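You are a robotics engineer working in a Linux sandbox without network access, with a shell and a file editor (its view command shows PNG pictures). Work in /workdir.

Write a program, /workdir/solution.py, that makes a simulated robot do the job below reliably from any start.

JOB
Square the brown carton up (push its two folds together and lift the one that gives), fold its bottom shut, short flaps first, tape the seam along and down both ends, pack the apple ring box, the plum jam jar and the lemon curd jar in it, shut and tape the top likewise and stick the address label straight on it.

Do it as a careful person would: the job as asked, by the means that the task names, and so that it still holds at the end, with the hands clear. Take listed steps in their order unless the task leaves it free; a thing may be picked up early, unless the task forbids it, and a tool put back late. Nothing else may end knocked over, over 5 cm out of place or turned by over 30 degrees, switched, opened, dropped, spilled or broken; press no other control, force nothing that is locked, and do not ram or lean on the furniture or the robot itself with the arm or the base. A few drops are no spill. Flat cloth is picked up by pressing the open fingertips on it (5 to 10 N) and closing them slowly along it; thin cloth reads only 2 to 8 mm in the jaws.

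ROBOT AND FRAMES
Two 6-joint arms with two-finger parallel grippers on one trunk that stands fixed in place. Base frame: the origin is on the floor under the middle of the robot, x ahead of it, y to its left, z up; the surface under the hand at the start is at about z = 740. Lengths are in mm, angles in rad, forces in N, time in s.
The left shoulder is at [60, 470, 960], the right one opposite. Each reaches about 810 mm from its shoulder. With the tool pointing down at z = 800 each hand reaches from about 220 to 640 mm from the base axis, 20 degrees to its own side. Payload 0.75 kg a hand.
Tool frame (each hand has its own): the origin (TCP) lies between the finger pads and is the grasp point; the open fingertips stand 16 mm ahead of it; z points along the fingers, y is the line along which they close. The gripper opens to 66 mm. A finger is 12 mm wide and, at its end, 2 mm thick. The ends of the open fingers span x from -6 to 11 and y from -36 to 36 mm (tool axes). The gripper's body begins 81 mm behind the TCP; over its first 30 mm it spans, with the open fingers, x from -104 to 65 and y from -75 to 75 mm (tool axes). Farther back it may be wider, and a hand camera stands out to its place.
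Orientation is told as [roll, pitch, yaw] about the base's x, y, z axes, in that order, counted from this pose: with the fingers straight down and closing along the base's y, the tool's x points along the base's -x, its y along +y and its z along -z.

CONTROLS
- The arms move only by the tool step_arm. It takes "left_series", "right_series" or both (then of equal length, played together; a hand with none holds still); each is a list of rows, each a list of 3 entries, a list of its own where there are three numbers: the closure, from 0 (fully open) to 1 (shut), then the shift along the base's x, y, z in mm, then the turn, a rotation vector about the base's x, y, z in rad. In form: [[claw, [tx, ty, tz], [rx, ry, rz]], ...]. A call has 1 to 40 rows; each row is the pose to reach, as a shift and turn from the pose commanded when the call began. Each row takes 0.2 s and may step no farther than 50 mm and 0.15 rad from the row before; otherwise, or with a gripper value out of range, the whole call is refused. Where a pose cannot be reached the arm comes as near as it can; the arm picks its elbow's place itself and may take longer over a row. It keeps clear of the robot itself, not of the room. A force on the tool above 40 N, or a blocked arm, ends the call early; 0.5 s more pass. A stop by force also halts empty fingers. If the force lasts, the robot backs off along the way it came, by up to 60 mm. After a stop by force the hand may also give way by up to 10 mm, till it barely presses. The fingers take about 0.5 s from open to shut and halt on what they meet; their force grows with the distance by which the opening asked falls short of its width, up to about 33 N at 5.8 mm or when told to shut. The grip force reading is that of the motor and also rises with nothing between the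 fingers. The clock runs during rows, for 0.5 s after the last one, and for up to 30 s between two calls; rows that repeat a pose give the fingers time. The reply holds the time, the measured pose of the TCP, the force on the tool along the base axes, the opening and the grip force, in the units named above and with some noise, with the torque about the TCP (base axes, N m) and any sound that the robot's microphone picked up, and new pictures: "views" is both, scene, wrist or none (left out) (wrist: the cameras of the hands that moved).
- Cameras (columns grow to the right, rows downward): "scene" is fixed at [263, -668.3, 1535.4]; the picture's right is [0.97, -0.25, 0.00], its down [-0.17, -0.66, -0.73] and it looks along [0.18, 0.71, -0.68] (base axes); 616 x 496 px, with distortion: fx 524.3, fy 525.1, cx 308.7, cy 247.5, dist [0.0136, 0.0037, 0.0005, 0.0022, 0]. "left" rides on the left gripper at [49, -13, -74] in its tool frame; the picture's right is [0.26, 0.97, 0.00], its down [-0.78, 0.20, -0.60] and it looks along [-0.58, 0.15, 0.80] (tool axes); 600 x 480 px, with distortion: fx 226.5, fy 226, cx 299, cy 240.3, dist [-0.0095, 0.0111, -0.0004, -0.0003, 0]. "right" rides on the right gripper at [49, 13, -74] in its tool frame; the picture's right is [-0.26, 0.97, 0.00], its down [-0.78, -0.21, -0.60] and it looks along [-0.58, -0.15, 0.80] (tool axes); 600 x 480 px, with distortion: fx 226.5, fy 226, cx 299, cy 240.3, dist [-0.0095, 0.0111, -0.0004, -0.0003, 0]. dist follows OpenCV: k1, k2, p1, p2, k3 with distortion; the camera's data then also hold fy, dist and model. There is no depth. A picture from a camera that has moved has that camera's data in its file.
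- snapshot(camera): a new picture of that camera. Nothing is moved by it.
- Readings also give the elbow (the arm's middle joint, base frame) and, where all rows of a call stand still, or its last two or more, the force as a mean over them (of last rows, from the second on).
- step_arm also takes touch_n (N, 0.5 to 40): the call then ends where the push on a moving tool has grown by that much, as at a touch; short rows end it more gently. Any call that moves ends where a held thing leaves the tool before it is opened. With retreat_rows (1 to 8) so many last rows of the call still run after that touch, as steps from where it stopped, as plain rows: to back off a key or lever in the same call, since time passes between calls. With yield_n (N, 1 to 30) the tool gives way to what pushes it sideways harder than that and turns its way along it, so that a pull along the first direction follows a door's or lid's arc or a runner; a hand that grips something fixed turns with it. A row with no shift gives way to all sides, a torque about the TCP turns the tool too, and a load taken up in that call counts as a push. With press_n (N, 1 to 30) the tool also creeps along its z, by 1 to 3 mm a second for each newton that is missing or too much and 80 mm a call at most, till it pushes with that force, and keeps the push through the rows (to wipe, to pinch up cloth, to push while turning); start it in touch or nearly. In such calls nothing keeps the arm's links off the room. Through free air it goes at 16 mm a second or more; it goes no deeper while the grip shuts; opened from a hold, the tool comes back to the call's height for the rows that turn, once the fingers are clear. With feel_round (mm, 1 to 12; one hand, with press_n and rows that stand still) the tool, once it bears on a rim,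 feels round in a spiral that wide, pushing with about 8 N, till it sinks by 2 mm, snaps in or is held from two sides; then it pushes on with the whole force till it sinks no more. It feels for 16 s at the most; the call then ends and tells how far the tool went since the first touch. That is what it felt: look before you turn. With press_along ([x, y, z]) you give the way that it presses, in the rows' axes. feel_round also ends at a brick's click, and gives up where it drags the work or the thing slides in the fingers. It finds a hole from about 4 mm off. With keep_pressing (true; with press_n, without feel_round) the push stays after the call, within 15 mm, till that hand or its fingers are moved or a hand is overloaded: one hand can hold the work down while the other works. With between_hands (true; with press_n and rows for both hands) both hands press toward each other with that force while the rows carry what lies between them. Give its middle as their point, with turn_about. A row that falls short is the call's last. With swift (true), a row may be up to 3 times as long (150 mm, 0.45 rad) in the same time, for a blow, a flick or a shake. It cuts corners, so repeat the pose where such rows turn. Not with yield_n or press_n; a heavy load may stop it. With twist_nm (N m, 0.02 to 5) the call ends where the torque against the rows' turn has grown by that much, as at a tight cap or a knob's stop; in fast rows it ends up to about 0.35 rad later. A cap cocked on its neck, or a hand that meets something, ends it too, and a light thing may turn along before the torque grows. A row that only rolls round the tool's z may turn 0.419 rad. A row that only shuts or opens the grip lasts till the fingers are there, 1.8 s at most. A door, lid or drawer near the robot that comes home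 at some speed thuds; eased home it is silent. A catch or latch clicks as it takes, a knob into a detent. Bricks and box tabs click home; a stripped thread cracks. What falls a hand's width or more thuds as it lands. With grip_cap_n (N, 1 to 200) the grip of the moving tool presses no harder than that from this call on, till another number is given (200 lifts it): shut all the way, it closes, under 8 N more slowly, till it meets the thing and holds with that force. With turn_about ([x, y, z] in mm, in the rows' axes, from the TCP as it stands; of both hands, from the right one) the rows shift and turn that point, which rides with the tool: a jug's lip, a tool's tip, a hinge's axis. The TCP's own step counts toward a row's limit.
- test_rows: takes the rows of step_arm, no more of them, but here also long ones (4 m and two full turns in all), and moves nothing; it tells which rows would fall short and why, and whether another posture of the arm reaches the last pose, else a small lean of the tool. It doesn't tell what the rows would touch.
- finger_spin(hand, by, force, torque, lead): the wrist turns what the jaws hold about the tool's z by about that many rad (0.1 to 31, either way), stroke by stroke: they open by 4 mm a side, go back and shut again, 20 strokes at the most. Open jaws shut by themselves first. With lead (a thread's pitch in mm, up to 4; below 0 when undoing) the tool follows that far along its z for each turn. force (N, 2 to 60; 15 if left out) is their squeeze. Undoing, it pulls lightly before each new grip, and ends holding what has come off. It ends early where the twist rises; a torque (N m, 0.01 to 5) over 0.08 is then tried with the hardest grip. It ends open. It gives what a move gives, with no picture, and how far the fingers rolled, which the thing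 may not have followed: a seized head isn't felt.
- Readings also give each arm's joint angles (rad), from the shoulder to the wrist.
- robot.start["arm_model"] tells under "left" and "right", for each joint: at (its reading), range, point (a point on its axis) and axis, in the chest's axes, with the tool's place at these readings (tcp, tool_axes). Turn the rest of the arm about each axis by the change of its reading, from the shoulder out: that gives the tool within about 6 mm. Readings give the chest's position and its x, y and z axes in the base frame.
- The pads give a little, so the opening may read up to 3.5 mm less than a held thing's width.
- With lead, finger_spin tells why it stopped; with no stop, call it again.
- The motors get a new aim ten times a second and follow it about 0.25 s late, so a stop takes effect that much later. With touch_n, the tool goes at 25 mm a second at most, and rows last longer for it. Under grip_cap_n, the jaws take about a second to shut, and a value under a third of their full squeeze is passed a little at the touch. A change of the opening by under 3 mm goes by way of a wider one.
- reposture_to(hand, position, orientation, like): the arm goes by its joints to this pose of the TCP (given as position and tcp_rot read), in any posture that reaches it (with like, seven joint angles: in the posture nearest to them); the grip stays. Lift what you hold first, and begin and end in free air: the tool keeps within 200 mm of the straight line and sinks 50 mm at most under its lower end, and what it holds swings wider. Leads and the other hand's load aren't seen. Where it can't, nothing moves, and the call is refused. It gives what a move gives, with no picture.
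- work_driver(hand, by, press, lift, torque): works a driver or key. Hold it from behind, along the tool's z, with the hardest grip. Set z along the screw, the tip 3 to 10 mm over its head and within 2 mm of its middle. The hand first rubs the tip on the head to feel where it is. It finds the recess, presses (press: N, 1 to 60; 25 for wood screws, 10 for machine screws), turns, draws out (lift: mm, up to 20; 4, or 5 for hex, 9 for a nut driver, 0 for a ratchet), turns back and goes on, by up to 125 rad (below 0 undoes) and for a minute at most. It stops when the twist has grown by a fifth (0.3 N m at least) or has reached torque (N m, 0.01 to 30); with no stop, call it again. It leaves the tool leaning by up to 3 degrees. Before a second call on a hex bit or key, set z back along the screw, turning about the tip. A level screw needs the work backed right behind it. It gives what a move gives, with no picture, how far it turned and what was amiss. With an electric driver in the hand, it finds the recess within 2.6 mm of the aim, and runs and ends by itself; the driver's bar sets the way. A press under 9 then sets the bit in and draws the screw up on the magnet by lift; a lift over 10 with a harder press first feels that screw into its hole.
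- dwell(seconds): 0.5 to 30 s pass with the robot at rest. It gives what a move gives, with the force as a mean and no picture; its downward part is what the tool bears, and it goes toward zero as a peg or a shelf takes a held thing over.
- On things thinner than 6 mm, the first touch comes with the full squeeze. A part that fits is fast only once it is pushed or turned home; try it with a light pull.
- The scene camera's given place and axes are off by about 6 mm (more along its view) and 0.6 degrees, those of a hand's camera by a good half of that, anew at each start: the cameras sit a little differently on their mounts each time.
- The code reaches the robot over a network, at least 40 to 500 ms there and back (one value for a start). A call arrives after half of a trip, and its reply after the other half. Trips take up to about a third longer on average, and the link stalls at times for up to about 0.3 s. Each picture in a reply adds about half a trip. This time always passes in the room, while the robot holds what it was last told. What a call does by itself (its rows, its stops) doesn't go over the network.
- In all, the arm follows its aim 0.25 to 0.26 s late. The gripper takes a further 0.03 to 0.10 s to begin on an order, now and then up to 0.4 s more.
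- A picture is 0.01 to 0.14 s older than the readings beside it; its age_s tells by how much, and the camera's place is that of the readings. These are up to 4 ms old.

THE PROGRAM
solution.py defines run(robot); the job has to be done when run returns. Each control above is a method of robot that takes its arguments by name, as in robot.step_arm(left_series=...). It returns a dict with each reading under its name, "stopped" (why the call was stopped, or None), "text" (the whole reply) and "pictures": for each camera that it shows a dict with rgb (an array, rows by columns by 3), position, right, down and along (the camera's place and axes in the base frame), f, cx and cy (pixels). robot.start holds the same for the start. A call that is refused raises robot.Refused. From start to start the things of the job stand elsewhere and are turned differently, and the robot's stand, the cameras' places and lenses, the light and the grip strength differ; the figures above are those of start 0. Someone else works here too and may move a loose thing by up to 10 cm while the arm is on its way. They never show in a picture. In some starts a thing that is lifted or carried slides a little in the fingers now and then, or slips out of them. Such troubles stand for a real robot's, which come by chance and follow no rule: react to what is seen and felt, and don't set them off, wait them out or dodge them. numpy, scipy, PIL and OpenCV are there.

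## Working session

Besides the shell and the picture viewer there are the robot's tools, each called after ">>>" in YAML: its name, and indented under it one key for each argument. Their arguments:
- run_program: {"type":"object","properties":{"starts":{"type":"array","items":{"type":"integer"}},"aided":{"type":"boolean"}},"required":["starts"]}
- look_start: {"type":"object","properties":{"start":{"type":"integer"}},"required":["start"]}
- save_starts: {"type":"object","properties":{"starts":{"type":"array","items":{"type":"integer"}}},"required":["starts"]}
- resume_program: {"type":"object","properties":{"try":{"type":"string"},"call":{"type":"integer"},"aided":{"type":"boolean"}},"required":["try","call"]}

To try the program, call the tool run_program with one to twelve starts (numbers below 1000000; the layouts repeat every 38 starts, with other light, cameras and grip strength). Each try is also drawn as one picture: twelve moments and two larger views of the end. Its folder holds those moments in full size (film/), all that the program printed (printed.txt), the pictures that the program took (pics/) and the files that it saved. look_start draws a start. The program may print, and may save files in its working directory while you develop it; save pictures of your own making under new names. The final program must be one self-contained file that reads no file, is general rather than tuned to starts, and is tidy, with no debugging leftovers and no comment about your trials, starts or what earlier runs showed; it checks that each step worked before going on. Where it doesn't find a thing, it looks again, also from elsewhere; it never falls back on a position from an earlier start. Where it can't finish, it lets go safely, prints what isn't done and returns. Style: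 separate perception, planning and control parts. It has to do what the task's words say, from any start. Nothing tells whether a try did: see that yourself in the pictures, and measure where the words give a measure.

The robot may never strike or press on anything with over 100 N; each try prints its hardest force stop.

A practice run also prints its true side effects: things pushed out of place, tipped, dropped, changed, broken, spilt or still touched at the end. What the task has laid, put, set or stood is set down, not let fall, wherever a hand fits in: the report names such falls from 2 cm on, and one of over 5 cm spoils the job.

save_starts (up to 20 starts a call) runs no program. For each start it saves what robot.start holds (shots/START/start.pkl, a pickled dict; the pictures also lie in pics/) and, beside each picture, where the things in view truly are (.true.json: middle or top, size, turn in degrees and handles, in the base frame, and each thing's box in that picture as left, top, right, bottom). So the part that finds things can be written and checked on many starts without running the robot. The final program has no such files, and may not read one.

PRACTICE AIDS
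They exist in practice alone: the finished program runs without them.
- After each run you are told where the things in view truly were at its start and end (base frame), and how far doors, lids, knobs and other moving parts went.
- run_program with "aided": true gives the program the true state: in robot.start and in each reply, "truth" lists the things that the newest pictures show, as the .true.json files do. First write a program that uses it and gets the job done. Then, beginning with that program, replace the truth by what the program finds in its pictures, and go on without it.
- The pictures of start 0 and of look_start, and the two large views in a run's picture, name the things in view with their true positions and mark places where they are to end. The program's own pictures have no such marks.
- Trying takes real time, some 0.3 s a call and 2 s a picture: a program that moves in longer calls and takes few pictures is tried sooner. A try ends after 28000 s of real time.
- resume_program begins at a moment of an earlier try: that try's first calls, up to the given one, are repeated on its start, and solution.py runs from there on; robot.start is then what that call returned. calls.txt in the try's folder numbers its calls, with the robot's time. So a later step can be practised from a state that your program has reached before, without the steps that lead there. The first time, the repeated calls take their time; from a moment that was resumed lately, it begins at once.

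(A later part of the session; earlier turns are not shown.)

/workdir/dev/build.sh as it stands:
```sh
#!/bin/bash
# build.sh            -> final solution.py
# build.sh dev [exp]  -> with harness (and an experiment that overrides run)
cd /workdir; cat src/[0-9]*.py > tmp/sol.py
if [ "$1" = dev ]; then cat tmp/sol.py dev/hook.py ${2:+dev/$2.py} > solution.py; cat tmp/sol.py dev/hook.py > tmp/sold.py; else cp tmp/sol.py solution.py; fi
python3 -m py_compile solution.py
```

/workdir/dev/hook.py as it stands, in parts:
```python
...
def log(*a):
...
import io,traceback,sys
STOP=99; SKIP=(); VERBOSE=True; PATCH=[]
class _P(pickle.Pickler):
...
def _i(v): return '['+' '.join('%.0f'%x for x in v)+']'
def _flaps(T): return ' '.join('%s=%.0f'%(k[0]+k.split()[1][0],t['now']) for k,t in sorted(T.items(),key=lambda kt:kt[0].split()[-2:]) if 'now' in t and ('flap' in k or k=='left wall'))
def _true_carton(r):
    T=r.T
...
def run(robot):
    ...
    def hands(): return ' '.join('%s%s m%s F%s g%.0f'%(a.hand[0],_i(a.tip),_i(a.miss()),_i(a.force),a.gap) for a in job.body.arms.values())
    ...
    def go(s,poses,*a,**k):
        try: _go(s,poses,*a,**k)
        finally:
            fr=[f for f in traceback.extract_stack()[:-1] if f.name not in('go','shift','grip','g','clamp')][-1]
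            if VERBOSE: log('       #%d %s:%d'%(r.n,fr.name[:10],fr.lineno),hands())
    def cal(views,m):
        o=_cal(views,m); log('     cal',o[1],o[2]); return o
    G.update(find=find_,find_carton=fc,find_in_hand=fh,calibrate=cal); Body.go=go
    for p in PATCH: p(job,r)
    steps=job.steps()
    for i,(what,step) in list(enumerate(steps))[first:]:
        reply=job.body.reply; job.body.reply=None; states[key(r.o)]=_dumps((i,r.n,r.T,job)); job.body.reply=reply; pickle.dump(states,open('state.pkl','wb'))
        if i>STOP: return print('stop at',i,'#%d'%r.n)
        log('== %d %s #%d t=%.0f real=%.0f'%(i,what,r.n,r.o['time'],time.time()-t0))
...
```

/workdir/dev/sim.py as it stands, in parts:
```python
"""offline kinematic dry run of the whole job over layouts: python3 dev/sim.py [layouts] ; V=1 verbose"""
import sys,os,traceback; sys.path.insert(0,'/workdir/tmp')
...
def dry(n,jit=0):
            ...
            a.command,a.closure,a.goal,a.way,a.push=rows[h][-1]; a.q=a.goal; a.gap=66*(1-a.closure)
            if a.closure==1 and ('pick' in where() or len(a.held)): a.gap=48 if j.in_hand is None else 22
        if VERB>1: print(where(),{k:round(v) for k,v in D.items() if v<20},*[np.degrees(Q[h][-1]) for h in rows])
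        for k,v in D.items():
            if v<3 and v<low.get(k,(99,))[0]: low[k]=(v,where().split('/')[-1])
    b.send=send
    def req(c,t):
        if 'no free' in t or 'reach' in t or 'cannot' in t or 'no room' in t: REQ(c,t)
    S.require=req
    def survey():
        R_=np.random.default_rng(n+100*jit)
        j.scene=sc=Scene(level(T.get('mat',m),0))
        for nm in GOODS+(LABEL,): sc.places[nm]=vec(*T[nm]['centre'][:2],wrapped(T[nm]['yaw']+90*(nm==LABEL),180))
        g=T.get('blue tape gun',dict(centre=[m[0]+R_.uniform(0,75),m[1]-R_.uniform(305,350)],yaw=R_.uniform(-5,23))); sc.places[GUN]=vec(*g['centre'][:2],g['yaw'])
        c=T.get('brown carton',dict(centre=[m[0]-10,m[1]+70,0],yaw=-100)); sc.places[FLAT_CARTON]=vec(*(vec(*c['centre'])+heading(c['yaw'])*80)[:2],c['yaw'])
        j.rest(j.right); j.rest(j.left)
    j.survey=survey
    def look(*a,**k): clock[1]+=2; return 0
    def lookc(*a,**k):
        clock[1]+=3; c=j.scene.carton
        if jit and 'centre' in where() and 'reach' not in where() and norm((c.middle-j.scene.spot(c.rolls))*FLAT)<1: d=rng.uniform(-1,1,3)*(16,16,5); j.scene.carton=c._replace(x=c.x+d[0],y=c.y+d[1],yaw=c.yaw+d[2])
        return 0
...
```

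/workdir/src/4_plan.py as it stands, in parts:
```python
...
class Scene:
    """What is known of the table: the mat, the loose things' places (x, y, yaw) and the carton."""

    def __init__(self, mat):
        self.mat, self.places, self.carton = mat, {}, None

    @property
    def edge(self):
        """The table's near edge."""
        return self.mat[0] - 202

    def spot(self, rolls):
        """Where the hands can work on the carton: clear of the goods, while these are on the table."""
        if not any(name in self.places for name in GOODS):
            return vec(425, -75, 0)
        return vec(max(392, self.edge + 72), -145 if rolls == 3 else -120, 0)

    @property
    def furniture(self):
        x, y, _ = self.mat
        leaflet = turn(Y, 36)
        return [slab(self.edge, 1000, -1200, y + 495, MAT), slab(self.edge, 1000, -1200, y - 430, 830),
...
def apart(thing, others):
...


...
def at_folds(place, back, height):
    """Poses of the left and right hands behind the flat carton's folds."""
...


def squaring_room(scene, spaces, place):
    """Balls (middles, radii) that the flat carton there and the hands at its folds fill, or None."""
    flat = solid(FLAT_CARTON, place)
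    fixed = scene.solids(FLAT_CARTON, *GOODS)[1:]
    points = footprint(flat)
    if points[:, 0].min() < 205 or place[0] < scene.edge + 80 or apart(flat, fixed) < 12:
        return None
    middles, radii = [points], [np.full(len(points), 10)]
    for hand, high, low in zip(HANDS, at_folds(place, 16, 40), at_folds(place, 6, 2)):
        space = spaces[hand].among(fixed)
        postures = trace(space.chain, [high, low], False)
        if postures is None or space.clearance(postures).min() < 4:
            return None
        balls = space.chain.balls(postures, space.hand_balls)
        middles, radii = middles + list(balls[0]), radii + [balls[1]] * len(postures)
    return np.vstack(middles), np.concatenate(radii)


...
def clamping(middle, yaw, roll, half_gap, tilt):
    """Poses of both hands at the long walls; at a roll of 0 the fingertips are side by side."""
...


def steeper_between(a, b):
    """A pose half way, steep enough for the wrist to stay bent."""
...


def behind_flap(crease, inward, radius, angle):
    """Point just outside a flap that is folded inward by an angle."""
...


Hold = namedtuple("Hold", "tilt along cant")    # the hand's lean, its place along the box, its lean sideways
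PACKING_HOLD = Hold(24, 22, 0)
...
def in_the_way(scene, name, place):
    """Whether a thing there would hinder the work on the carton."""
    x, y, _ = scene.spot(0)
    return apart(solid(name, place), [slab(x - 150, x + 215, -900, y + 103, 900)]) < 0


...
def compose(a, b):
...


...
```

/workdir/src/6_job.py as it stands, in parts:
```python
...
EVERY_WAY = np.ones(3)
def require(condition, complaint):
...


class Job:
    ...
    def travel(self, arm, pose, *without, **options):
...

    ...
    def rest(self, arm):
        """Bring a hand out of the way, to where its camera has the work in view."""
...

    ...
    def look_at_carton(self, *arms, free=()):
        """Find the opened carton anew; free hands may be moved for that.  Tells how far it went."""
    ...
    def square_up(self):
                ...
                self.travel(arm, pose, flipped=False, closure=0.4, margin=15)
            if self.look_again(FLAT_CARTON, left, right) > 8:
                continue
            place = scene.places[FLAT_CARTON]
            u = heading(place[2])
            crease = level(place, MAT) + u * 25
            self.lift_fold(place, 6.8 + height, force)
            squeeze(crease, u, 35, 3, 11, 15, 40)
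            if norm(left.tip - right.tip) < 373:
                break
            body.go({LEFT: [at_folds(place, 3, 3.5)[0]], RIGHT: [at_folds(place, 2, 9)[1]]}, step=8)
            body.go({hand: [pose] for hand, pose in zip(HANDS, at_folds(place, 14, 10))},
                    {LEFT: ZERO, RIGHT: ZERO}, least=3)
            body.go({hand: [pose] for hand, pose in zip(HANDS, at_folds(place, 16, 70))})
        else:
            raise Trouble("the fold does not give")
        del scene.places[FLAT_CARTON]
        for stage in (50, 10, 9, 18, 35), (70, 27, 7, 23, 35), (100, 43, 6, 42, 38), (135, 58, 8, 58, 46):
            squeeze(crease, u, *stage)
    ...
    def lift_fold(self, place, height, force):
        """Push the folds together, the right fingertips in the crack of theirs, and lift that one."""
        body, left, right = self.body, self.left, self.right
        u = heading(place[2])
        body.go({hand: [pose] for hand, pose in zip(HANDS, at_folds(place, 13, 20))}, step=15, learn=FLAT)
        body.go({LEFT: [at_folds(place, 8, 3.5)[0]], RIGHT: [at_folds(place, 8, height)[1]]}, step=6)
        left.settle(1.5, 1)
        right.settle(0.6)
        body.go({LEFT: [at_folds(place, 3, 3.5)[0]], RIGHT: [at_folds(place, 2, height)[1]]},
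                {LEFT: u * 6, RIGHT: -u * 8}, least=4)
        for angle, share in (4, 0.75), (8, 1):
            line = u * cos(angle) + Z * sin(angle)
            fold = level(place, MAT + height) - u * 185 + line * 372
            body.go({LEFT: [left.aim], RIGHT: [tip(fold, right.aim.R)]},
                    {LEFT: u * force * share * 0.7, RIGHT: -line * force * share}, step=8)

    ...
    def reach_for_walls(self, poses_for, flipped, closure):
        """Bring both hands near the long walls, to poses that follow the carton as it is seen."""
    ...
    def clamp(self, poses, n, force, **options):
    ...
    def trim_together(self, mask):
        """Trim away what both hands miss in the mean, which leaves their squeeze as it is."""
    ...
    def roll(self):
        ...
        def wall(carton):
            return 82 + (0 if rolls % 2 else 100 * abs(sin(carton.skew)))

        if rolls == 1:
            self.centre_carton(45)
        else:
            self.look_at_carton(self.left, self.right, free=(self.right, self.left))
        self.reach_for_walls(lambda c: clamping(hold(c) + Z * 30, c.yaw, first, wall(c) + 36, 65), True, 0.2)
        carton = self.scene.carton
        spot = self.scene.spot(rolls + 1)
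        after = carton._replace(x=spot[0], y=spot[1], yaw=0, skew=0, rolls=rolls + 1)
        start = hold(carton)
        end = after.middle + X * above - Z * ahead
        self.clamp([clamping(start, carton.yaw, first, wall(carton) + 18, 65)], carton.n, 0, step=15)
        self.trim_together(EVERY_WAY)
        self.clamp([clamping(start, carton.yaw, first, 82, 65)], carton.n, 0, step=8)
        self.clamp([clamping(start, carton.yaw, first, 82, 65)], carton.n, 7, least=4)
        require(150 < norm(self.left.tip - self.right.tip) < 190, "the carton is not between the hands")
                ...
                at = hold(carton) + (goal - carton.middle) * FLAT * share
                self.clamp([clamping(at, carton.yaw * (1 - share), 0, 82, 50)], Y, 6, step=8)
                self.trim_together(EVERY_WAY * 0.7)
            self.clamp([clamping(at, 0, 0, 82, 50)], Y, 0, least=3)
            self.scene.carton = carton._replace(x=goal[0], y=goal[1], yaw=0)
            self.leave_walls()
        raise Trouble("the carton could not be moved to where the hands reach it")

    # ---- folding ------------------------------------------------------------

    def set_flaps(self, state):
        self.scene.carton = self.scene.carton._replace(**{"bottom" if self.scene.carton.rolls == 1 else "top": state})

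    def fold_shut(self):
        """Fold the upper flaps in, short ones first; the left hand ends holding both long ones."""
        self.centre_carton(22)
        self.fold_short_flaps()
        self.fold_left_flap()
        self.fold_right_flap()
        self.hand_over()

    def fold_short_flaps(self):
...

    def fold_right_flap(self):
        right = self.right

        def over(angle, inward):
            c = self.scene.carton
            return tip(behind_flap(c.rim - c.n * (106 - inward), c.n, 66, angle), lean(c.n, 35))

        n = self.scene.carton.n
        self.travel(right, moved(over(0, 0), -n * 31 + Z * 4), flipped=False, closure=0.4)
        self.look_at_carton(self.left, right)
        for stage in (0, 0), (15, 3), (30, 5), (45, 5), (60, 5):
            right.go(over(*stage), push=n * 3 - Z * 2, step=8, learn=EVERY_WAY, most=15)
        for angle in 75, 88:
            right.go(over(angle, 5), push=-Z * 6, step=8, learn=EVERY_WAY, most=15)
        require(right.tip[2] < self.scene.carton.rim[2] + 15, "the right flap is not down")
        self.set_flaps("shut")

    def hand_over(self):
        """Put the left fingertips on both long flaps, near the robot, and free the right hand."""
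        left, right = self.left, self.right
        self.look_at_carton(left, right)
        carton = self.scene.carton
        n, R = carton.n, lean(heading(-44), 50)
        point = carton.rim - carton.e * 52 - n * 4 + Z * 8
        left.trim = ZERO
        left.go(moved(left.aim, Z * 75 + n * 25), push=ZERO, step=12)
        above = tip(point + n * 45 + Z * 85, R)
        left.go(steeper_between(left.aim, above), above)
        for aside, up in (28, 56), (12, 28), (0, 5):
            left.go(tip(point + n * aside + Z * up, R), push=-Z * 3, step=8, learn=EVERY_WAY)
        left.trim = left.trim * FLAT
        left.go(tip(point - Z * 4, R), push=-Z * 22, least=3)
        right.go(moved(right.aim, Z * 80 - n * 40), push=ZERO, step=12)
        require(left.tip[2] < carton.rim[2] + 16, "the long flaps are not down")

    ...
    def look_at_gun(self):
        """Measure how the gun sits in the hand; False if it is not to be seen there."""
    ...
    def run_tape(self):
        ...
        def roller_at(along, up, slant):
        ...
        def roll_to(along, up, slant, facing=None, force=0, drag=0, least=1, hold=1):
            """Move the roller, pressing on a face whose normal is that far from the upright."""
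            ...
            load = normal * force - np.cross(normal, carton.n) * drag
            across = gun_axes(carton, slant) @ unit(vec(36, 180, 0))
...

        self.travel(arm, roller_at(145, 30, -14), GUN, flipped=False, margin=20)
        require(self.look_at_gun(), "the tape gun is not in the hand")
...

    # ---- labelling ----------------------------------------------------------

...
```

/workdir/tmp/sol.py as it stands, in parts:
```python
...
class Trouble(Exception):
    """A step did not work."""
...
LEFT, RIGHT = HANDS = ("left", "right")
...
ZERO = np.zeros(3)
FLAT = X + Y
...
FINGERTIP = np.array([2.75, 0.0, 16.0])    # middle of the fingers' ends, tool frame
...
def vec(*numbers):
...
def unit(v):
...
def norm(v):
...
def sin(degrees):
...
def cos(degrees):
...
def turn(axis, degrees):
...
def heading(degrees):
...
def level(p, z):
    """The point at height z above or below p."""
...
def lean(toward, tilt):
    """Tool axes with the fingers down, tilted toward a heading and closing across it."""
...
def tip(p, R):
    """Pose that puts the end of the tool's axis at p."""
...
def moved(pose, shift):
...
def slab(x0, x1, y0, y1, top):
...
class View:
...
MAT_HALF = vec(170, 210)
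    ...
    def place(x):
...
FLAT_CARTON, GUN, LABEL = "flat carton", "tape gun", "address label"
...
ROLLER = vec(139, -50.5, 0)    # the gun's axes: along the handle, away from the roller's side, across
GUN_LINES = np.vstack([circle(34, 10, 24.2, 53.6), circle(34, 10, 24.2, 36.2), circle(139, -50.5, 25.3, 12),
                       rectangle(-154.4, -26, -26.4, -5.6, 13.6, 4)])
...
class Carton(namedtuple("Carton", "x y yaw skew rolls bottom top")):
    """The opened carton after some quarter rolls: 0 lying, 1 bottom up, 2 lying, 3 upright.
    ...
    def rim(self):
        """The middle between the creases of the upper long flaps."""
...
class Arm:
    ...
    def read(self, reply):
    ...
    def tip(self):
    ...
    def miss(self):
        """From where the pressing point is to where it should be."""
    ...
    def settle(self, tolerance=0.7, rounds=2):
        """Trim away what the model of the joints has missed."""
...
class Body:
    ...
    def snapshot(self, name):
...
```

```bash
cd /workdir; python3 - <<'E'
import re
def sub(s,a,b,n=1):
    assert a in s,a
    return s.replace(a,b) if n==0 else s.replace(a,b,n)
def between(s,a,b,new):
    i=s.index(a); j=s.index(b,i); return s[:i]+new+s[j:]
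p='src/4_plan.py'; s=open(p).read()
s=between(s,"    def spot(self, rolls):","    @property\n    def furniture",'''    def spot(self, rolls):
        """Place (x, y, yaw) where the hands can work on the carton, clear of the goods on the table.

        For taping it is turned, which keeps the right wrist from coming straight.
        """
        if not any(name in self.places for name in GOODS):
            return vec(430, -55, -30)
        return vec(max(392, self.edge + 72), *((-120, 0), (-125, -18), (-120, 0), (-145, 0))[rolls])

''')
s=sub(s,"slab(x - 150, x + 215, -900, y + 103, 900)","slab(x - 150, x + 215, -900, y + 122, 900)")
s=sub(s,'''    if points[:, 0].min() < 205 or place[0] < scene.edge + 80 or apart(flat, fixed) < 12:
        return None
''','''    past_mat = at_folds(place, 0, 0)[0].p[1] - scene.mat[1] - MAT_HALF[1]
    if (points[:, 0].min() < 205 or place[0] < scene.edge + 80 or apart(flat, fixed) < 12
            or -10 < past_mat < 16):    # there the left fingertips would catch on the mat's rim
        return None
''')
s=sub(s,"at_folds(place, 6, 2)","at_folds(place, 6, -3)")
open(p,'w').write(s)

p='src/6_job.py'; s=open(p).read()
s=sub(s,"""        body.go({LEFT: [at_folds(place, 8, 3.5)[0]], RIGHT: [at_folds(place, 8, height)[1]]}, step=6)
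        left.settle(1.5, 1)
""","""        body.go({LEFT: [at_folds(place, 6, -4)[0]], RIGHT: [at_folds(place, 8, height)[1]]}, step=6)
""")
s=sub(s,"at_folds(place, 3, 3.5)[0]], RIGHT: [at_folds(place, 2, height)","at_folds(place, 3, -4)[0]], RIGHT: [at_folds(place, 2, height)")
s=sub(s,"at_folds(place, 3, 3.5)[0]]","at_folds(place, 3, 0)[0]]")
s=sub(s,"if norm(left.tip - right.tip) < 373:","if 355 < norm(left.tip - right.tip) < 373:")
s=between(s,"        spot = self.scene.spot(rolls + 1)","    # ---- folding",'''        after = Carton(*self.scene.spot(rolls + 1), 0, rolls + 1, carton.bottom, carton.top)
        start = hold(carton)
        end = after.middle + after.e * above - Z * ahead
        self.clamp([clamping(start, carton.yaw, first, wall(carton) + 18, 65)], carton.n, 0, step=15)
        self.trim_together(EVERY_WAY)
        self.clamp([clamping(start, carton.yaw, first, 82, 65)], carton.n, 0, step=8)
        self.clamp([clamping(start, carton.yaw, first, 82, 65)], carton.n, 7, least=4)
        require(150 < norm(self.left.tip - self.right.tip) < 190, "the carton is not between the hands")

        def rolled(share, height):
            return clamping(level(start + (end - start) * share, height), carton.yaw + (after.yaw - carton.yaw) * share,
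                            first + 90 * share, 82, 65 + (last_tilt - 65) * share)

        top = 945 if rolls else 955
        self.clamp([rolled(i / 9, top + min(0, end[2] + 40 - top) * max(0, i - 5) / 4) for i in range(10)],
                   after.n, 7, step=12)
        for height in range(32, -33, -8):
            self.trim_together(FLAT * (height > 10))
            self.clamp([rolled(1, end[2] + height)], after.n, 7, step=6)
            borne = -(self.left.miss()[2] + self.right.miss()[2]) / 2
            if height == 32:
                unborne = borne
            elif borne - unborne > 4:
                break
        self.clamp([rolled(1, end[2] + height + 5)], after.n, 0, least=3)
        self.scene.carton = after
        self.leave_walls()

    def leave_walls(self):
        e, n = self.scene.carton.e, self.scene.carton.n
        for out, shift, step in (28, ZERO, 8), (45, Z * 70 - e * 10, 25):
            self.body.go({LEFT: [moved(self.left.aim, shift + n * out)],
                          RIGHT: [moved(self.right.aim, shift - n * out)]}, step=step)

    def centre_carton(self, tolerance):
        """Find the standing carton and, if it is too far off, slide it to the work spot between both hands."""
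        def hold(carton, up=0, half_gap=82):
            return clamping(carton.middle + Z * (up + (-25 if carton.rolls == 1 else 25)), carton.yaw, 0, half_gap, 50)

        goal = self.scene.spot(self.scene.carton.rolls)
        for attempt in range(4):
            self.look_at_carton(self.left, self.right, free=(self.right, self.left))
            off = goal - self.scene.carton[:3]
            if norm(off[:2]) < tolerance and abs(off[2]) < tolerance / 3:
                return
            self.reach_for_walls(lambda c: hold(c, 30, 125), False, 0)
            start = carton = self.scene.carton
            self.clamp([hold(carton, 0, 100)], carton.n, 0, step=15)
            self.clamp([hold(carton)], carton.n, 6, step=5)
            for share in (0.3, 0.6, 0.9, 1, 1):
                carton = Carton(*(start[:3] + (goal - start[:3]) * share), *start[3:])
                self.clamp([hold(carton)], carton.n, 6, step=8)
                self.trim_together(EVERY_WAY * 0.7)
            self.clamp([hold(carton)], carton.n, 0, least=3)
            self.scene.carton = carton
            self.leave_walls()
        raise Trouble("the carton could not be moved to where the hands reach it")

''')
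s=between(s,"        self.fold_short_flaps()\n","    def fold_right_flap",'''        self.fold_near_flap()
        self.fold_far_flap()
        self.fold_left_flap()
        self.fold_right_flap()
        self.hand_over()

    def fold_near_flap(self):
        """Fold the near flap and press on it; the right hand backs the carton up at the far flap."""
        body, left, right = self.body, self.left, self.right
        for attempt in range(4):
            carton = self.scene.carton
            self.travel(left, moved(at_near_flap(carton, 0), Z * 5 - carton.e * 35), flipped=False, closure=1)
            self.travel(right, moved(at_far_flap(carton, 0, 55), Z * 50 + carton.e * 15), flipped=False, closure=0)
            if self.look_at_carton(left, right) < 10:
                break
            self.rest(right)
            self.centre_carton(22)
        carton = self.scene.carton
        e = carton.e
        body.go({LEFT: [moved(at_near_flap(carton, 0), -e * 10)], RIGHT: [moved(at_far_flap(carton, 0, 55), e * 12)]},
                step=8, learn=EVERY_WAY)
        for near, far, force in (0, 0, 0), (14, 12, 4), (30, 24, 4), (46, 32, 3.5), (60, 34, 2.5), (74, 32, 1.5):
            body.go({LEFT: [at_near_flap(carton, near)], RIGHT: [at_far_flap(carton, far, 55)]},
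                    {LEFT: e * force - Z * 6 * sin(near), RIGHT: -e * force}, step=8, learn=EVERY_WAY * (near < 65))
        left.trim = left.trim * FLAT
        body.go({LEFT: [at_near_flap(carton, 95)], RIGHT: [at_far_flap(carton, 24, 55)]},
                {LEFT: -Z * 20, RIGHT: ZERO}, step=4)
        self.set_flaps(None)
        require(abs(left.miss()[2]) < 9, "the near flap is not down")
        right.shift(e * 18 + Z * 20, step=10)

    def fold_far_flap(self):
        """Fold the far flap with one right finger; the other one comes to rest on the near flap."""
        left, right = self.left, self.right
        self.look_at_carton(left, right)
        carton = self.scene.carton
        e = carton.e
        right.trim = ZERO
        for clear in 22, 10:
            right.go(moved(at_far_flap(carton, 14), e * clear), step=8, learn=EVERY_WAY)
        for angle in 16, 30, 44, 58, 72, 84:
            right.go(at_far_flap(carton, angle), push=-3 * (e * cos(angle) + Z * sin(angle)),
                     step=8, learn=EVERY_WAY, most=12)
        right.trim = right.trim * FLAT
        right.go(at_far_flap(carton, 95), push=-Z * 18, step=4, least=3)
        require(abs(right.miss()[2]) < 9, "the far flap is not down")
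        left.go(moved(left.aim, Z * 35 - e * 30), push=ZERO, step=8)
        left.shift(Z * 40 - e * 70)

    def fold_left_flap(self):
        """Push the left flap over with one finger, which then stays on it, and draw the right hand out."""
        body, left, right = self.body, self.left, self.right

        def over(angle, radius):
            return at_left_flap(self.scene.carton, angle, radius)

        n = self.scene.carton.n
        self.travel(left, moved(over(0, 66), n * 30 + Z * 20), flipped=False, closure=0, margin=15)
        self.look_at_carton(left, right)
        left.go(moved(over(0, 66), n * 10), step=10, learn=EVERY_WAY)
        for angle in 2, 16, 32, 48, 62:
            if angle == 48:
                self.look_at_carton(left, right)
            body.go({LEFT: [over(angle, 66 - angle / 12)], RIGHT: [right.aim]},
                    {LEFT: -n * 4 * cos(angle) - Z * 5, RIGHT: n * 2.5 * cos(angle) - Z * 18}, step=8)
            left.trim = np.clip(left.trim + 0.6 * left.miss(), -15, 15)
        require(norm(left.miss()) < 20, "the left flap does not fold")
        body.go({LEFT: [over(*stage) for stage in ((68, 60), (74, 59), (80, 58), (86, 57))],
                 RIGHT: [moved(right.aim, Z * up - n * back) for up, back in ((20, 15), (45, 19), (72, 22), (100, 25))]},
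                {LEFT: -Z * 8, RIGHT: ZERO}, step=7)
        left.trim = left.trim * FLAT
        left.go(over(90, 57), push=-Z * 20, least=3)
        require(abs(left.miss()[2]) < 10, "the left flap is not down")

''')
s=sub(s,"""        n, R = carton.n, lean(heading(-44), 50)
        point = carton.rim - carton.e * 52 - n * 4 + Z * 8""","""        n, R = carton.n, lean(heading(carton.yaw - 35), 50)
        point = carton.rim - carton.e * 32 - n * 2 + Z * 8""")
s=between(s,"        self.travel(arm, roller_at(145, 30, -14)","    # ---- labelling",'''        self.travel(arm, roller_at(145, 30, 0), GUN, flipped=False, margin=20)
        require(self.look_at_gun(), "the tape gun is not in the hand")
        self.look_at_carton(left, arm)
        arm.go(roller_at(135, -45, 0), step=10, learn=EVERY_WAY)
        roll_to(126, -45, 0)
        roll_to(120.5, -45, 0, 90, 6, least=4, hold=3)
        for up in -25, -4:
            roll_to(120.5, up, 0, 90, 6, 2, least=3)
        roll_to(121, 8, 0, 90, 1, 2, least=3)
        roll_to(118, 24, -2, least=3)
        require(self.look_at_gun(), "the tape gun is not in the hand")
        roll_to(98, 22, -4, least=3)
        roll_to(98, 12, -4, 0, 12, least=3)
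        roll_to(60, 12, -6, 0, 14, 2)
        require(abs(arm.miss()[2]) < 10, "the tape gun is not on the seam")
        carton = self.scene.carton
        aside = tip(carton.rim + carton.n * 62 - carton.e * 10 + Z * 2, lean(heading(carton.yaw - 75), 50))
        left.go(moved(left.aim, Z * 30), push=ZERO, least=2)
        left.trim = ZERO
        left.go(steeper_between(left.aim, moved(aside, Z * 35)), moved(aside, Z * 35), closure=1, step=15, learn=FLAT)
        left.go(aside, push=-Z * 22, step=8)
        for along, slant in (20, -7), (-20, -8), (-60, -10), (-98, -14):
            roll_to(along, 12, slant, 0, 12, 2, least=3)
        roll_to(-108, 13, -22, 0, 5, 2, least=3)
        roll_to(-130, 10, -42, least=3)
        roll_to(-132, -14, -58, least=3)
        require(self.look_at_gun(), "the tape gun is not in the hand")
        for stage in (-120.5, -14, -58), (-120.5, -30, -58), (-120.5, -46, -57):
            roll_to(*stage, -90, 6, 2, least=4)
        for stage in (-120.5, -46, -50), (-120.5, -46, -44), (-121.5, -46, -38):
            roll_to(*stage, -90, 6)
        roll_to(-145, -46, -42)
        arm.go(roller_at(-150, 50, -46), step=10)

''')
open(p,'w').write(s)
p='src/4_plan.py'; s=open(p).read()
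s=sub(s,'''Hold = namedtuple(''','''def at_near_flap(carton, angle):
    """Pose of the shut left hand behind the near short flap."""
    crease = carton.rim - carton.e * carton.LONG - carton.n * 20 - Z * 4
    return tip(behind_flap(crease, carton.e, 55, angle), lean(heading(carton.yaw - 15), 56) @ turn(Z, -30))


def at_far_flap(carton, angle, radius=71):
    """Pose of the open right hand with its farther finger behind the far short flap."""
    R = turn(carton.e, np.interp(angle, (20, 60), (20, 10))) @ lean(-carton.n, 0)
    point = behind_flap(carton.rim + carton.e * carton.LONG - carton.n * 20 - Z * 4, -carton.e, radius, angle)
    return tip(point - carton.e * 33 - R[:, 0] * FINGERTIP[0], R)


def at_left_flap(carton, angle, radius):
    """Pose of the open left hand with its lower finger behind the left long flap."""
    R = lean(heading(carton.yaw - 72), 48) @ turn(Z, -90)
    point = behind_flap(carton.rim + carton.n * 82 - carton.e * 16, -carton.n, radius, angle)
    return tip(point - R[:, 1] * np.sign(R[2, 1]) * 34 - R[:, 0] * FINGERTIP[0], R)


Hold = namedtuple(''')
open(p,'w').write(s)

p='dev/hook.py'; s=open(p).read()
s=sub(s,"STOP=99; SKIP=()","TRACE=(); STOP=99; SKIP=()")
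s=sub(s,"""            if VERBOSE: log('       #%d %s:%d'%(r.n,fr.name[:10],fr.lineno),hands())
""","""            if VERBOSE: log('       #%d %s:%d'%(r.n,fr.name[:10],fr.lineno),hands())
            if any(t in f.name for t in TRACE for f in traceback.extract_stack()):
                r.snapshot(camera='scene'); x=''
                if job.in_hand is not None:
                    v=s.snapshot(RIGHT); ih=_fh(v,GUN_LINES,job.in_hand); c=job.scene.carton; T=r.T['blue tape gun']; rel=lambda p:_i([(p-c.rim)@c.e,(p-c.rim)@c.n,p[2]-c.rim[2]-2])
                    s_=turn(c.n,11.2)@unit(vec(*T['centre'])-T['handles'][0]); tr=vec(*T['centre'])+139*s_-50.5*np.cross(-c.n,s_)
                    g=ih and compose(job.right.pose,ih); x='roller true %s seen %s slant %.0f/%.0f'%(rel(tr),g and rel(g.p+g.R@ROLLER),-np.degrees(np.arcsin(s_@c.e)),-np.degrees(np.arcsin(g.R[:,0]@c.e)) if g else 99)
                tc=_true_carton(r); log('            T',tc is not None and _i(tc),_flaps(r.T),x)
""")
s=sub(s,"for k,t in sorted(T.items(),key=lambda kt:kt[0].split()[-2:]) if 'now' in t and ('flap' in k or k=='left wall'))","for k,t in sorted(T.items(),key=lambda kt:kt[0].split()[::-1]) if 'now' in t and (abs(t['now'])>1.5 and 'flap' in k or k=='left wall'))")
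open(p,'w').write(s)
p='dev/sim.py'; s=open(p).read()
s=sub(s,"norm((c.middle-j.scene.spot(c.rolls))*FLAT)<1","norm(c[:3]-j.scene.spot(c.rolls))<1")
s=sub(s,"    S.require=req","    S.require=req\n    lf=j.lift_fold")
open(p,'w').write(s)
E
dev/build.sh dev x3; V=2 python3 dev/sim.py 10 | sed -n '/== stand the carton bottom/,/== pack/p;/== fold the top/,$p' | grep -v "{} " | sed 's/\. */ /g; s/^[a-z_]*:[0-9]*\///' | cut -c1-190 | grep -v "^.*{'l-cart': [-0-9]*} "| head -120
```

```text
== stand the carton bottom up 58
clamp:1766 {'l-room': 20} [  37 58 49 -110 -66 81 ] [ 13 15 133 -77 -53 34 ]
clamp:1766 {'l-room': 19} [  37 59 50 -110 -66 80 ] [ 13 17 133 -76 -53 32 ]
clamp:1766 {'l-room': 17} [  37 60 50 -109 -65 79 ] [ 13 18 133 -75 -53 30 ]
clamp:1766 {'l-room': 16} [  37 60 50 -109 -65 79 ] [ 13 20 133 -73 -54 28 ]
clamp:1766 {'l-room': 14} [  37 61 49 -109 -65 78 ] [ 13 22 133 -72 -54 27 ]
clamp:1766 {'l-room': 13} [  37 62 49 -108 -65 77 ] [ 13 23 133 -71 -55 25 ]
clamp:1766 {'l-room': 11} [  37 63 49 -108 -64 76 ] [ 13 25 133 -70 -55 23 ]
clamp:1766 {'l-room': 12} [  37 62 49 -108 -65 77 ] [ 13 24 133 -71 -55 24 ]
leave_walls:1823 {'l-room': 13} [  34 60 54 -108 -66 73 ] [  8 23 136 -75 -57 23 ]
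== fold the bottom shut 109
fold_far_flap:1899 {'arms': 19} [ 42 16 92 6 63 148 ]
fold_far_flap:1902 {'arms': 13} [ 42 17 93 6 61 148 ]
fold_far_flap:1904 {'arms': 14} [ 79 34 76 -61 43 113 ]
hand_over:1963 {'l-room': 19} [ 66 34 77 -29 21 36 ]
== tape the bottom 215
take_gun:1986 {'r-room': 16} [ -2 23 135 146 25 17 ]
take_gun:1987 {'r-table': 17} [ -2 29 134 151 30 11 ]
take_gun:1989 {'r-table': 17} [ -2 29 134 151 30 11 ]
take_gun:1991 {'r-leaf': -9} [ -2 24 135 147 26 16 ]
take_gun:1993 {'r-leaf': 4, 'r-room': 6} [ -2 -0 132 71 15 95 ]
put_gun_back:2015 {'r-leaf': 0, 'r-room': 12} [ -2 23 135 146 25 17 ]
put_gun_back:2018 {'r-leaf': -4} [ -2 25 135 148 27 15 ]
put_gun_back:2020 {'r-table': 17} [ -2 29 134 151 30 11 ]
put_gun_back:2021 {'r-table': 17} [ -2 29 134 151 30 11 ]
put_gun_back:2023 {'r-room': 11} [ -2 11 135 123 17 42 ]
== lay the carton down 346
reach_for_walls:1760/travel:1458 {'r-plat': -5} [ 28 16 160 -20 -82 -80 ]
clamp:1766 {'r-plat': -1} [ 40 44 98 -52 -59 -51 ] [ 32 27 156 -16 -88 -82 ]
clamp:1766 {'l-cart': 18, 'r-plat': 12, 'r-cart': 18} [ 43 45 96 -51 -57 -51 ] [ 35 27 153 -12 -85 -81 ]
clamp:1766 {'l-cart': 18, 'r-plat': 18, 'r-cart': 18} [ 43 45 96 -51 -57 -51 ] [ 35 27 153 -12 -85 -81 ]
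clamp:1766 {'l-cart': 8, 'r-plat': 12, 'r-cart': -14} [  43 38 77 -121 -48 103 ] [  15 19 111 -119 -61 73 ]
clamp:1766 {'l-cart': 8, 'r-cart': -14} [  43 39 77 -121 -48 102 ] [  15 20 111 -118 -61 72 ]
clamp:1766 {'l-cart': 8, 'r-cart': -14} [  43 40 77 -120 -47 100 ] [  15 21 111 -118 -60 71 ]
clamp:1766 {'l-cart': 8, 'r-cart': -14} [  43 40 78 -119 -47 99 ] [  15 22 112 -117 -59 69 ]
clamp:1766 {'l-cart': 8, 'r-cart': -14} [  43 41 78 -118 -46 98 ] [  15 23 112 -116 -59 68 ]
clamp:1766 {'l-cart': 8, 'r-cart': -14} [  43 42 78 -117 -46 97 ] [  15 24 112 -116 -58 67 ]
clamp:1766 {'l-cart': 8, 'r-cart': -14} [  43 43 78 -116 -45 95 ] [  15 25 112 -115 -58 65 ]
clamp:1766 {'l-cart': 8, 'r-cart': -14} [  43 44 78 -115 -45 94 ] [  15 27 112 -114 -57 64 ]
clamp:1766 {'l-cart': 8, 'r-cart': -14} [  43 45 78 -115 -45 93 ] [  15 28 112 -113 -57 63 ]
clamp:1766 {'l-cart': 8, 'r-cart': -14} [  43 46 78 -114 -44 92 ] [  15 29 112 -113 -56 61 ]
clamp:1766 {'l-cart': 8, 'r-cart': -14} [  43 45 78 -114 -44 93 ] [  15 28 112 -113 -57 62 ]
leave_walls:1823 {'l-cart': 20, 'r-cart': 20} [  40 42 85 -112 -45 87 ] [  11 27 114 -115 -59 60 ]
== stand the carton upright 399
clamp:1766 {'l-cart': 18, 'r-cart': 18} [ 55 38 112 -12 -60 -84 ] [ 18 28 144 -47 -85 -84 ]
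clamp:1766 {'l-cart': 18, 'r-cart': 18} [ 55 38 112 -12 -60 -84 ] [ 18 28 144 -47 -85 -84 ]
clamp:1766 {'l-cart': -16, 'l-room': -1, 'r-cart': 18} [  45 48 62 -138 -45 112 ] [  14 23 109 -124 -51 66 ]
leave_walls:1823 {'l-cart': 6, 'r-cart': 6} [  43 51 71 -128 -38 97 ] [  10 32 111 -118 -48 52 ]
== pack the goods 439
== fold the top shut 669
centre_carton:1843/clamp:1766 {'l-room': 16} [  33 60 50 53 73 -102 ] [  36 22 129 129 26 -150 ]
centre_carton:1843/clamp:1766 {'l-room': 10} [  32 64 43 51 78 -101 ] [  39 22 128 138 24 -154 ]
centre_carton:1843/clamp:1766 {'l-room': 10} [  32 64 43 51 78 -101 ] [  39 22 128 138 24 -154 ]
centre_carton:1845/clamp:1766 {'l-room': 10} [  32 64 43 51 78 -101 ] [  39 22 128 138 24 -154 ]
centre_carton:1847/leave_walls:1823 {'l-room': 10} [  29 63 43 51 80 -103 ] [  37 19 134 139 27 -157 ]
centre_carton:1847/leave_walls:1823 {'l-room': 15, 'r-room': 18} [  25 55 46 50 87 -102 ] [  35 -0 142 114 20 -132 ]
fold_near_flap:1877 {'l-room': 20} [  70 21 113 -108 22 154 ] [ 36 31 77 10 54 151 ]
fold_near_flap:1880 {'l-room': 18} [  69 22 111 -108 21 153 ] [ 37 30 78 10 53 152 ]
fold_near_flap:1880 {'l-room': 16} [  68 23 109 -107 20 151 ] [ 38 29 80 9 52 154 ]
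fold_near_flap:1880 {'l-room': 15} [  67 25 106 -107 19 150 ] [ 40 29 80 8 53 156 ]
fold_near_flap:1880 {'l-room': 13} [  66 28 104 -108 18 151 ] [ 41 30 79 7 55 158 ]
fold_near_flap:1880 {'l-room': 13} [  65 30 102 -111 18 153 ] [ 41 30 79 6 55 158 ]
fold_near_flap:1880 {'l-room': 13} [  64 32 101 -115 18 157 ] [ 41 30 79 7 55 158 ]
fold_near_flap:1883 {'l-room': 13} [  64 35 100 -121 19 164 ] [ 40 29 80 8 53 156 ]
fold_far_flap:1899 {'r-room': 18} [ 45 33 75 3 62 164 ]
fold_far_flap:1899 {'r-room': 17} [ 46 34 76 3 60 165 ]
fold_far_flap:1899 {'arms': 19, 'r-room': 16} [ 46 35 77 3 58 165 ]
fold_far_flap:1902 {'arms': 13, 'r-room': 16} [ 47 36 78 3 56 165 ]
fold_far_flap:1904 {'arms': 14, 'l-room': 15} [  67 27 106 -113 19 157 ]
fold_far_flap:1905 {'l-room': 18} [  73 15 118 -102 24 150 ]
fold_left_flap:1921 {'r-room': 16} [31 40 74 54 60 -7 ] [ 47 36 78 3 56 165 ]
fold_left_flap:1921 {'r-room': 16} [33 41 74 54 59 -6 ] [ 47 36 78 3 56 165 ]
fold_left_flap:1921 {'r-room': 16} [35 42 74 55 57 -6 ] [ 47 36 78 3 56 165 ]
fold_left_flap:1921 {'r-room': 16} [36 43 74 56 55 -6 ] [ 47 36 78 3 56 165 ]
fold_left_flap:1921 {'r-room': 16} [37 44 74 57 54 -7 ] [ 47 36 78 3 56 165 ]
fold_left_flap:1925 {'r-room': 16} [ 38 47 74 59 52 -10 ] [ 46 25 77 3 69 165 ]
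fold_right_flap:1945 {'r-room': 18} [ 44 20 107 27 21 -39 ]
fold_right_flap:1945 {'r-room': 15} [ 44 22 107 30 19 -42 ]
hand_over:1959 {'l-room': 14} [ 48 23 95 46 19 -56 ]
hand_over:1961 {'l-room': 8} [ 50 26 96 53 15 -62 ]
hand_over:1961 {'l-room': 2} [ 52 30 95 63 11 -71 ]
hand_over:1961 {'l-room': -2} [ 53 33 95 75 9 -83 ]
hand_over:1963 {'l-room': -2} [ 53 35 95 82 9 -90 ]
hand_over:1964 {'r-room': 17} [ 42 8 111 22 29 -34 ]
== tape the top 806
take_gun:1986 {'r-room': 16} [ -2 23 135 146 25 17 ]
take_gun:1987 {'r-table': 17} [ -2 29 134 151 30 11 ]
take_gun:1989 {'r-table': 17} [ -2 29 134 151 30 11 ]
take_gun:1991 {'r-leaf': -9} [ -2 24 135 147 26 16 ]
take_gun:1993 {'r-leaf': 4, 'r-room': 6} [ -2 -0 132 71 15 95 ]
run_tape:2064 {'l-room': -1} [ 53 31 94 60 11 -67 ]
run_tape:2066 {'l-room': 12} [ 35 45 67 55 61 -96 ]
put_gun_back:2015 {'r-leaf': 0, 'r-room': 12} [ -2 23 135 146 25 17 ]
put_gun_back:2018 {'r-leaf': -4} [ -2 25 135 148 27 15 ]
put_gun_back:2020 {'r-table': 17} [ -2 29 134 151 30 11 ]
put_gun_back:2021 {'r-table': 17} [ -2 29 134 151 30 11 ]
put_gun_back:2023 {'r-room': 11} [ -2 11 135 123 17 42 ]
== stick the label on 935
stick_label:2104 {'l-table': 13} [ 20 41 126 -14 -65 97 ]
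stick_label:2106 {'l-table': 13} [ 20 42 120 -15 -61 99 ]
stick_label:2108 {'l-table': 13} [ 20 42 120 -15 -61 99 ]
stick_label:2109 {'l-table': 14} [ 23 21 145 -11 -65 97 ]
dab:2126 {'r-cart': 20} [ 43 43 65 7 53 -20 ]
dab:2126 {'r-cart': 20} [ 46 41 68 6 51 -16 ]
dab:2126 {'r-cart': 20} [ 50 40 71 5 50 -13 ]
dab:2126 {'r-cart': 20} [53 44 63 3 53 -8 ]
dab:2126 {'r-cart': 20} [ 52 35 80 4 45 -10 ]
dab:2126 {'r-cart': 20} [ 42 39 73 8 49 -23 ]
dab:2126 {'r-cart': 20} [ 43 49 53 7 58 -19 ]
10 ok t=1030 pics=141 jumps=10 cpu=20 r-leaf:-9@take_gun:1991 r-plat:-4@travel:1458 r-cart:-14@clamp:1766 l-cart:-29@clamp:1766 l-room:-1@hand_over:1963
```

```bash
cd /workdir; ls; ls src dev tmp runs | head -150; wc -l src/*.py dev/*.py
```

```text
__pycache__
data
dev
pics
runs
shots
solution.py
src
start0
tmp
dev:
__pycache__
base0.py
build.sh
cal.py
cal2.py
cal3.py
cal4.py
cal_start0.pkl
e1.py
e10.py
e11.py
e2.py
e3.py
e4.py
e5.py
e6.py
e7.py
e8.py
e9.py
fake.py
gun.py
gv.py
hook.py
je.py
job.py
kin.py
lib.py
mk.sh
plan.py
sim.py
sq_ok.py
sv.py
vis.py
x1.py
x2.py
x3.py

runs:
004_start0
005_start0
006_start0
007_start0
008_start0
009_start0
010_start0
010_start1
011_start0
011_start1
012_start0
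013_start0
014_start0
015_start0
016_start0
017_start0
018_start0
019_start0
020_start0
021_start0
022_start0
023_start0
024_start0
025_start0
026_start0
027_start0
028_start0
029_start0
030_start0
031_start0
032_start0
033_start0
034_start0
035_start0
036_start0
037_start0
038_start0
039_start0
040_start0
041_start0
042_start0
043_start0
044_start0
045_start0
046_start0
047_start0
048_start0
049_start0
050_start0
051_start0
052_start0
053_start0
054_start0
055_start0
055_start1
055_start2
055_start3
056_start0
056_start1
056_start20
056_start21
056_start23
056_start34
056_start6
056_start7
057_start0
057_start10
057_start12
057_start19
057_start2
057_start33
058_start0
058_start10
058_start12
058_start19
058_start2
058_start33

src:
0_geometry.py
1_view.py
2_things.py
3_route.py
4_plan.py
5_control.py
6_job.py

tmp:
L
a.png
a.txt
b.png
b.txt
c.png
counter
crop.py
dbg.py
free.py
fs.sh
g.py
gh.py
grid.py
hist.pkl
lay.py
lay2.py
log.txt
m0.png
m1.png
m2.png
m3.png
mont.py
   214 src/0_geometry.py
   252 src/1_view.py
   277 src/2_things.py
    86 src/3_route.py
   315 src/4_plan.py
   273 src/5_control.py
   747 src/6_job.py
    24 dev/base0.py
    90 dev/cal.py
    28 dev/cal2.py
    24 dev/cal3.py
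    14 dev/cal4.py
    14 dev/e1.py
    15 dev/e10.py
    15 dev/e11.py
    19 dev/e2.py
    10 dev/e3.py
    16 dev/e4.py
    30 dev/e5.py
    22 dev/e6.py
    14 dev/e7.py
    31 dev/e8.py
    19 dev/e9.py
    26 dev/fake.py
    12 dev/gun.py
    13 dev/gv.py
   122 dev/hook.py
     6 dev/je.py
   249 dev/job.py
    50 dev/kin.py
   182 dev/lib.py
    39 dev/plan.py
    67 dev/sim.py
    30 dev/sq_ok.py
    13 dev/sv.py
    23 dev/vis.py
    16 dev/x1.py
    17 dev/x2.py
     1 dev/x3.py
  3415 total
```

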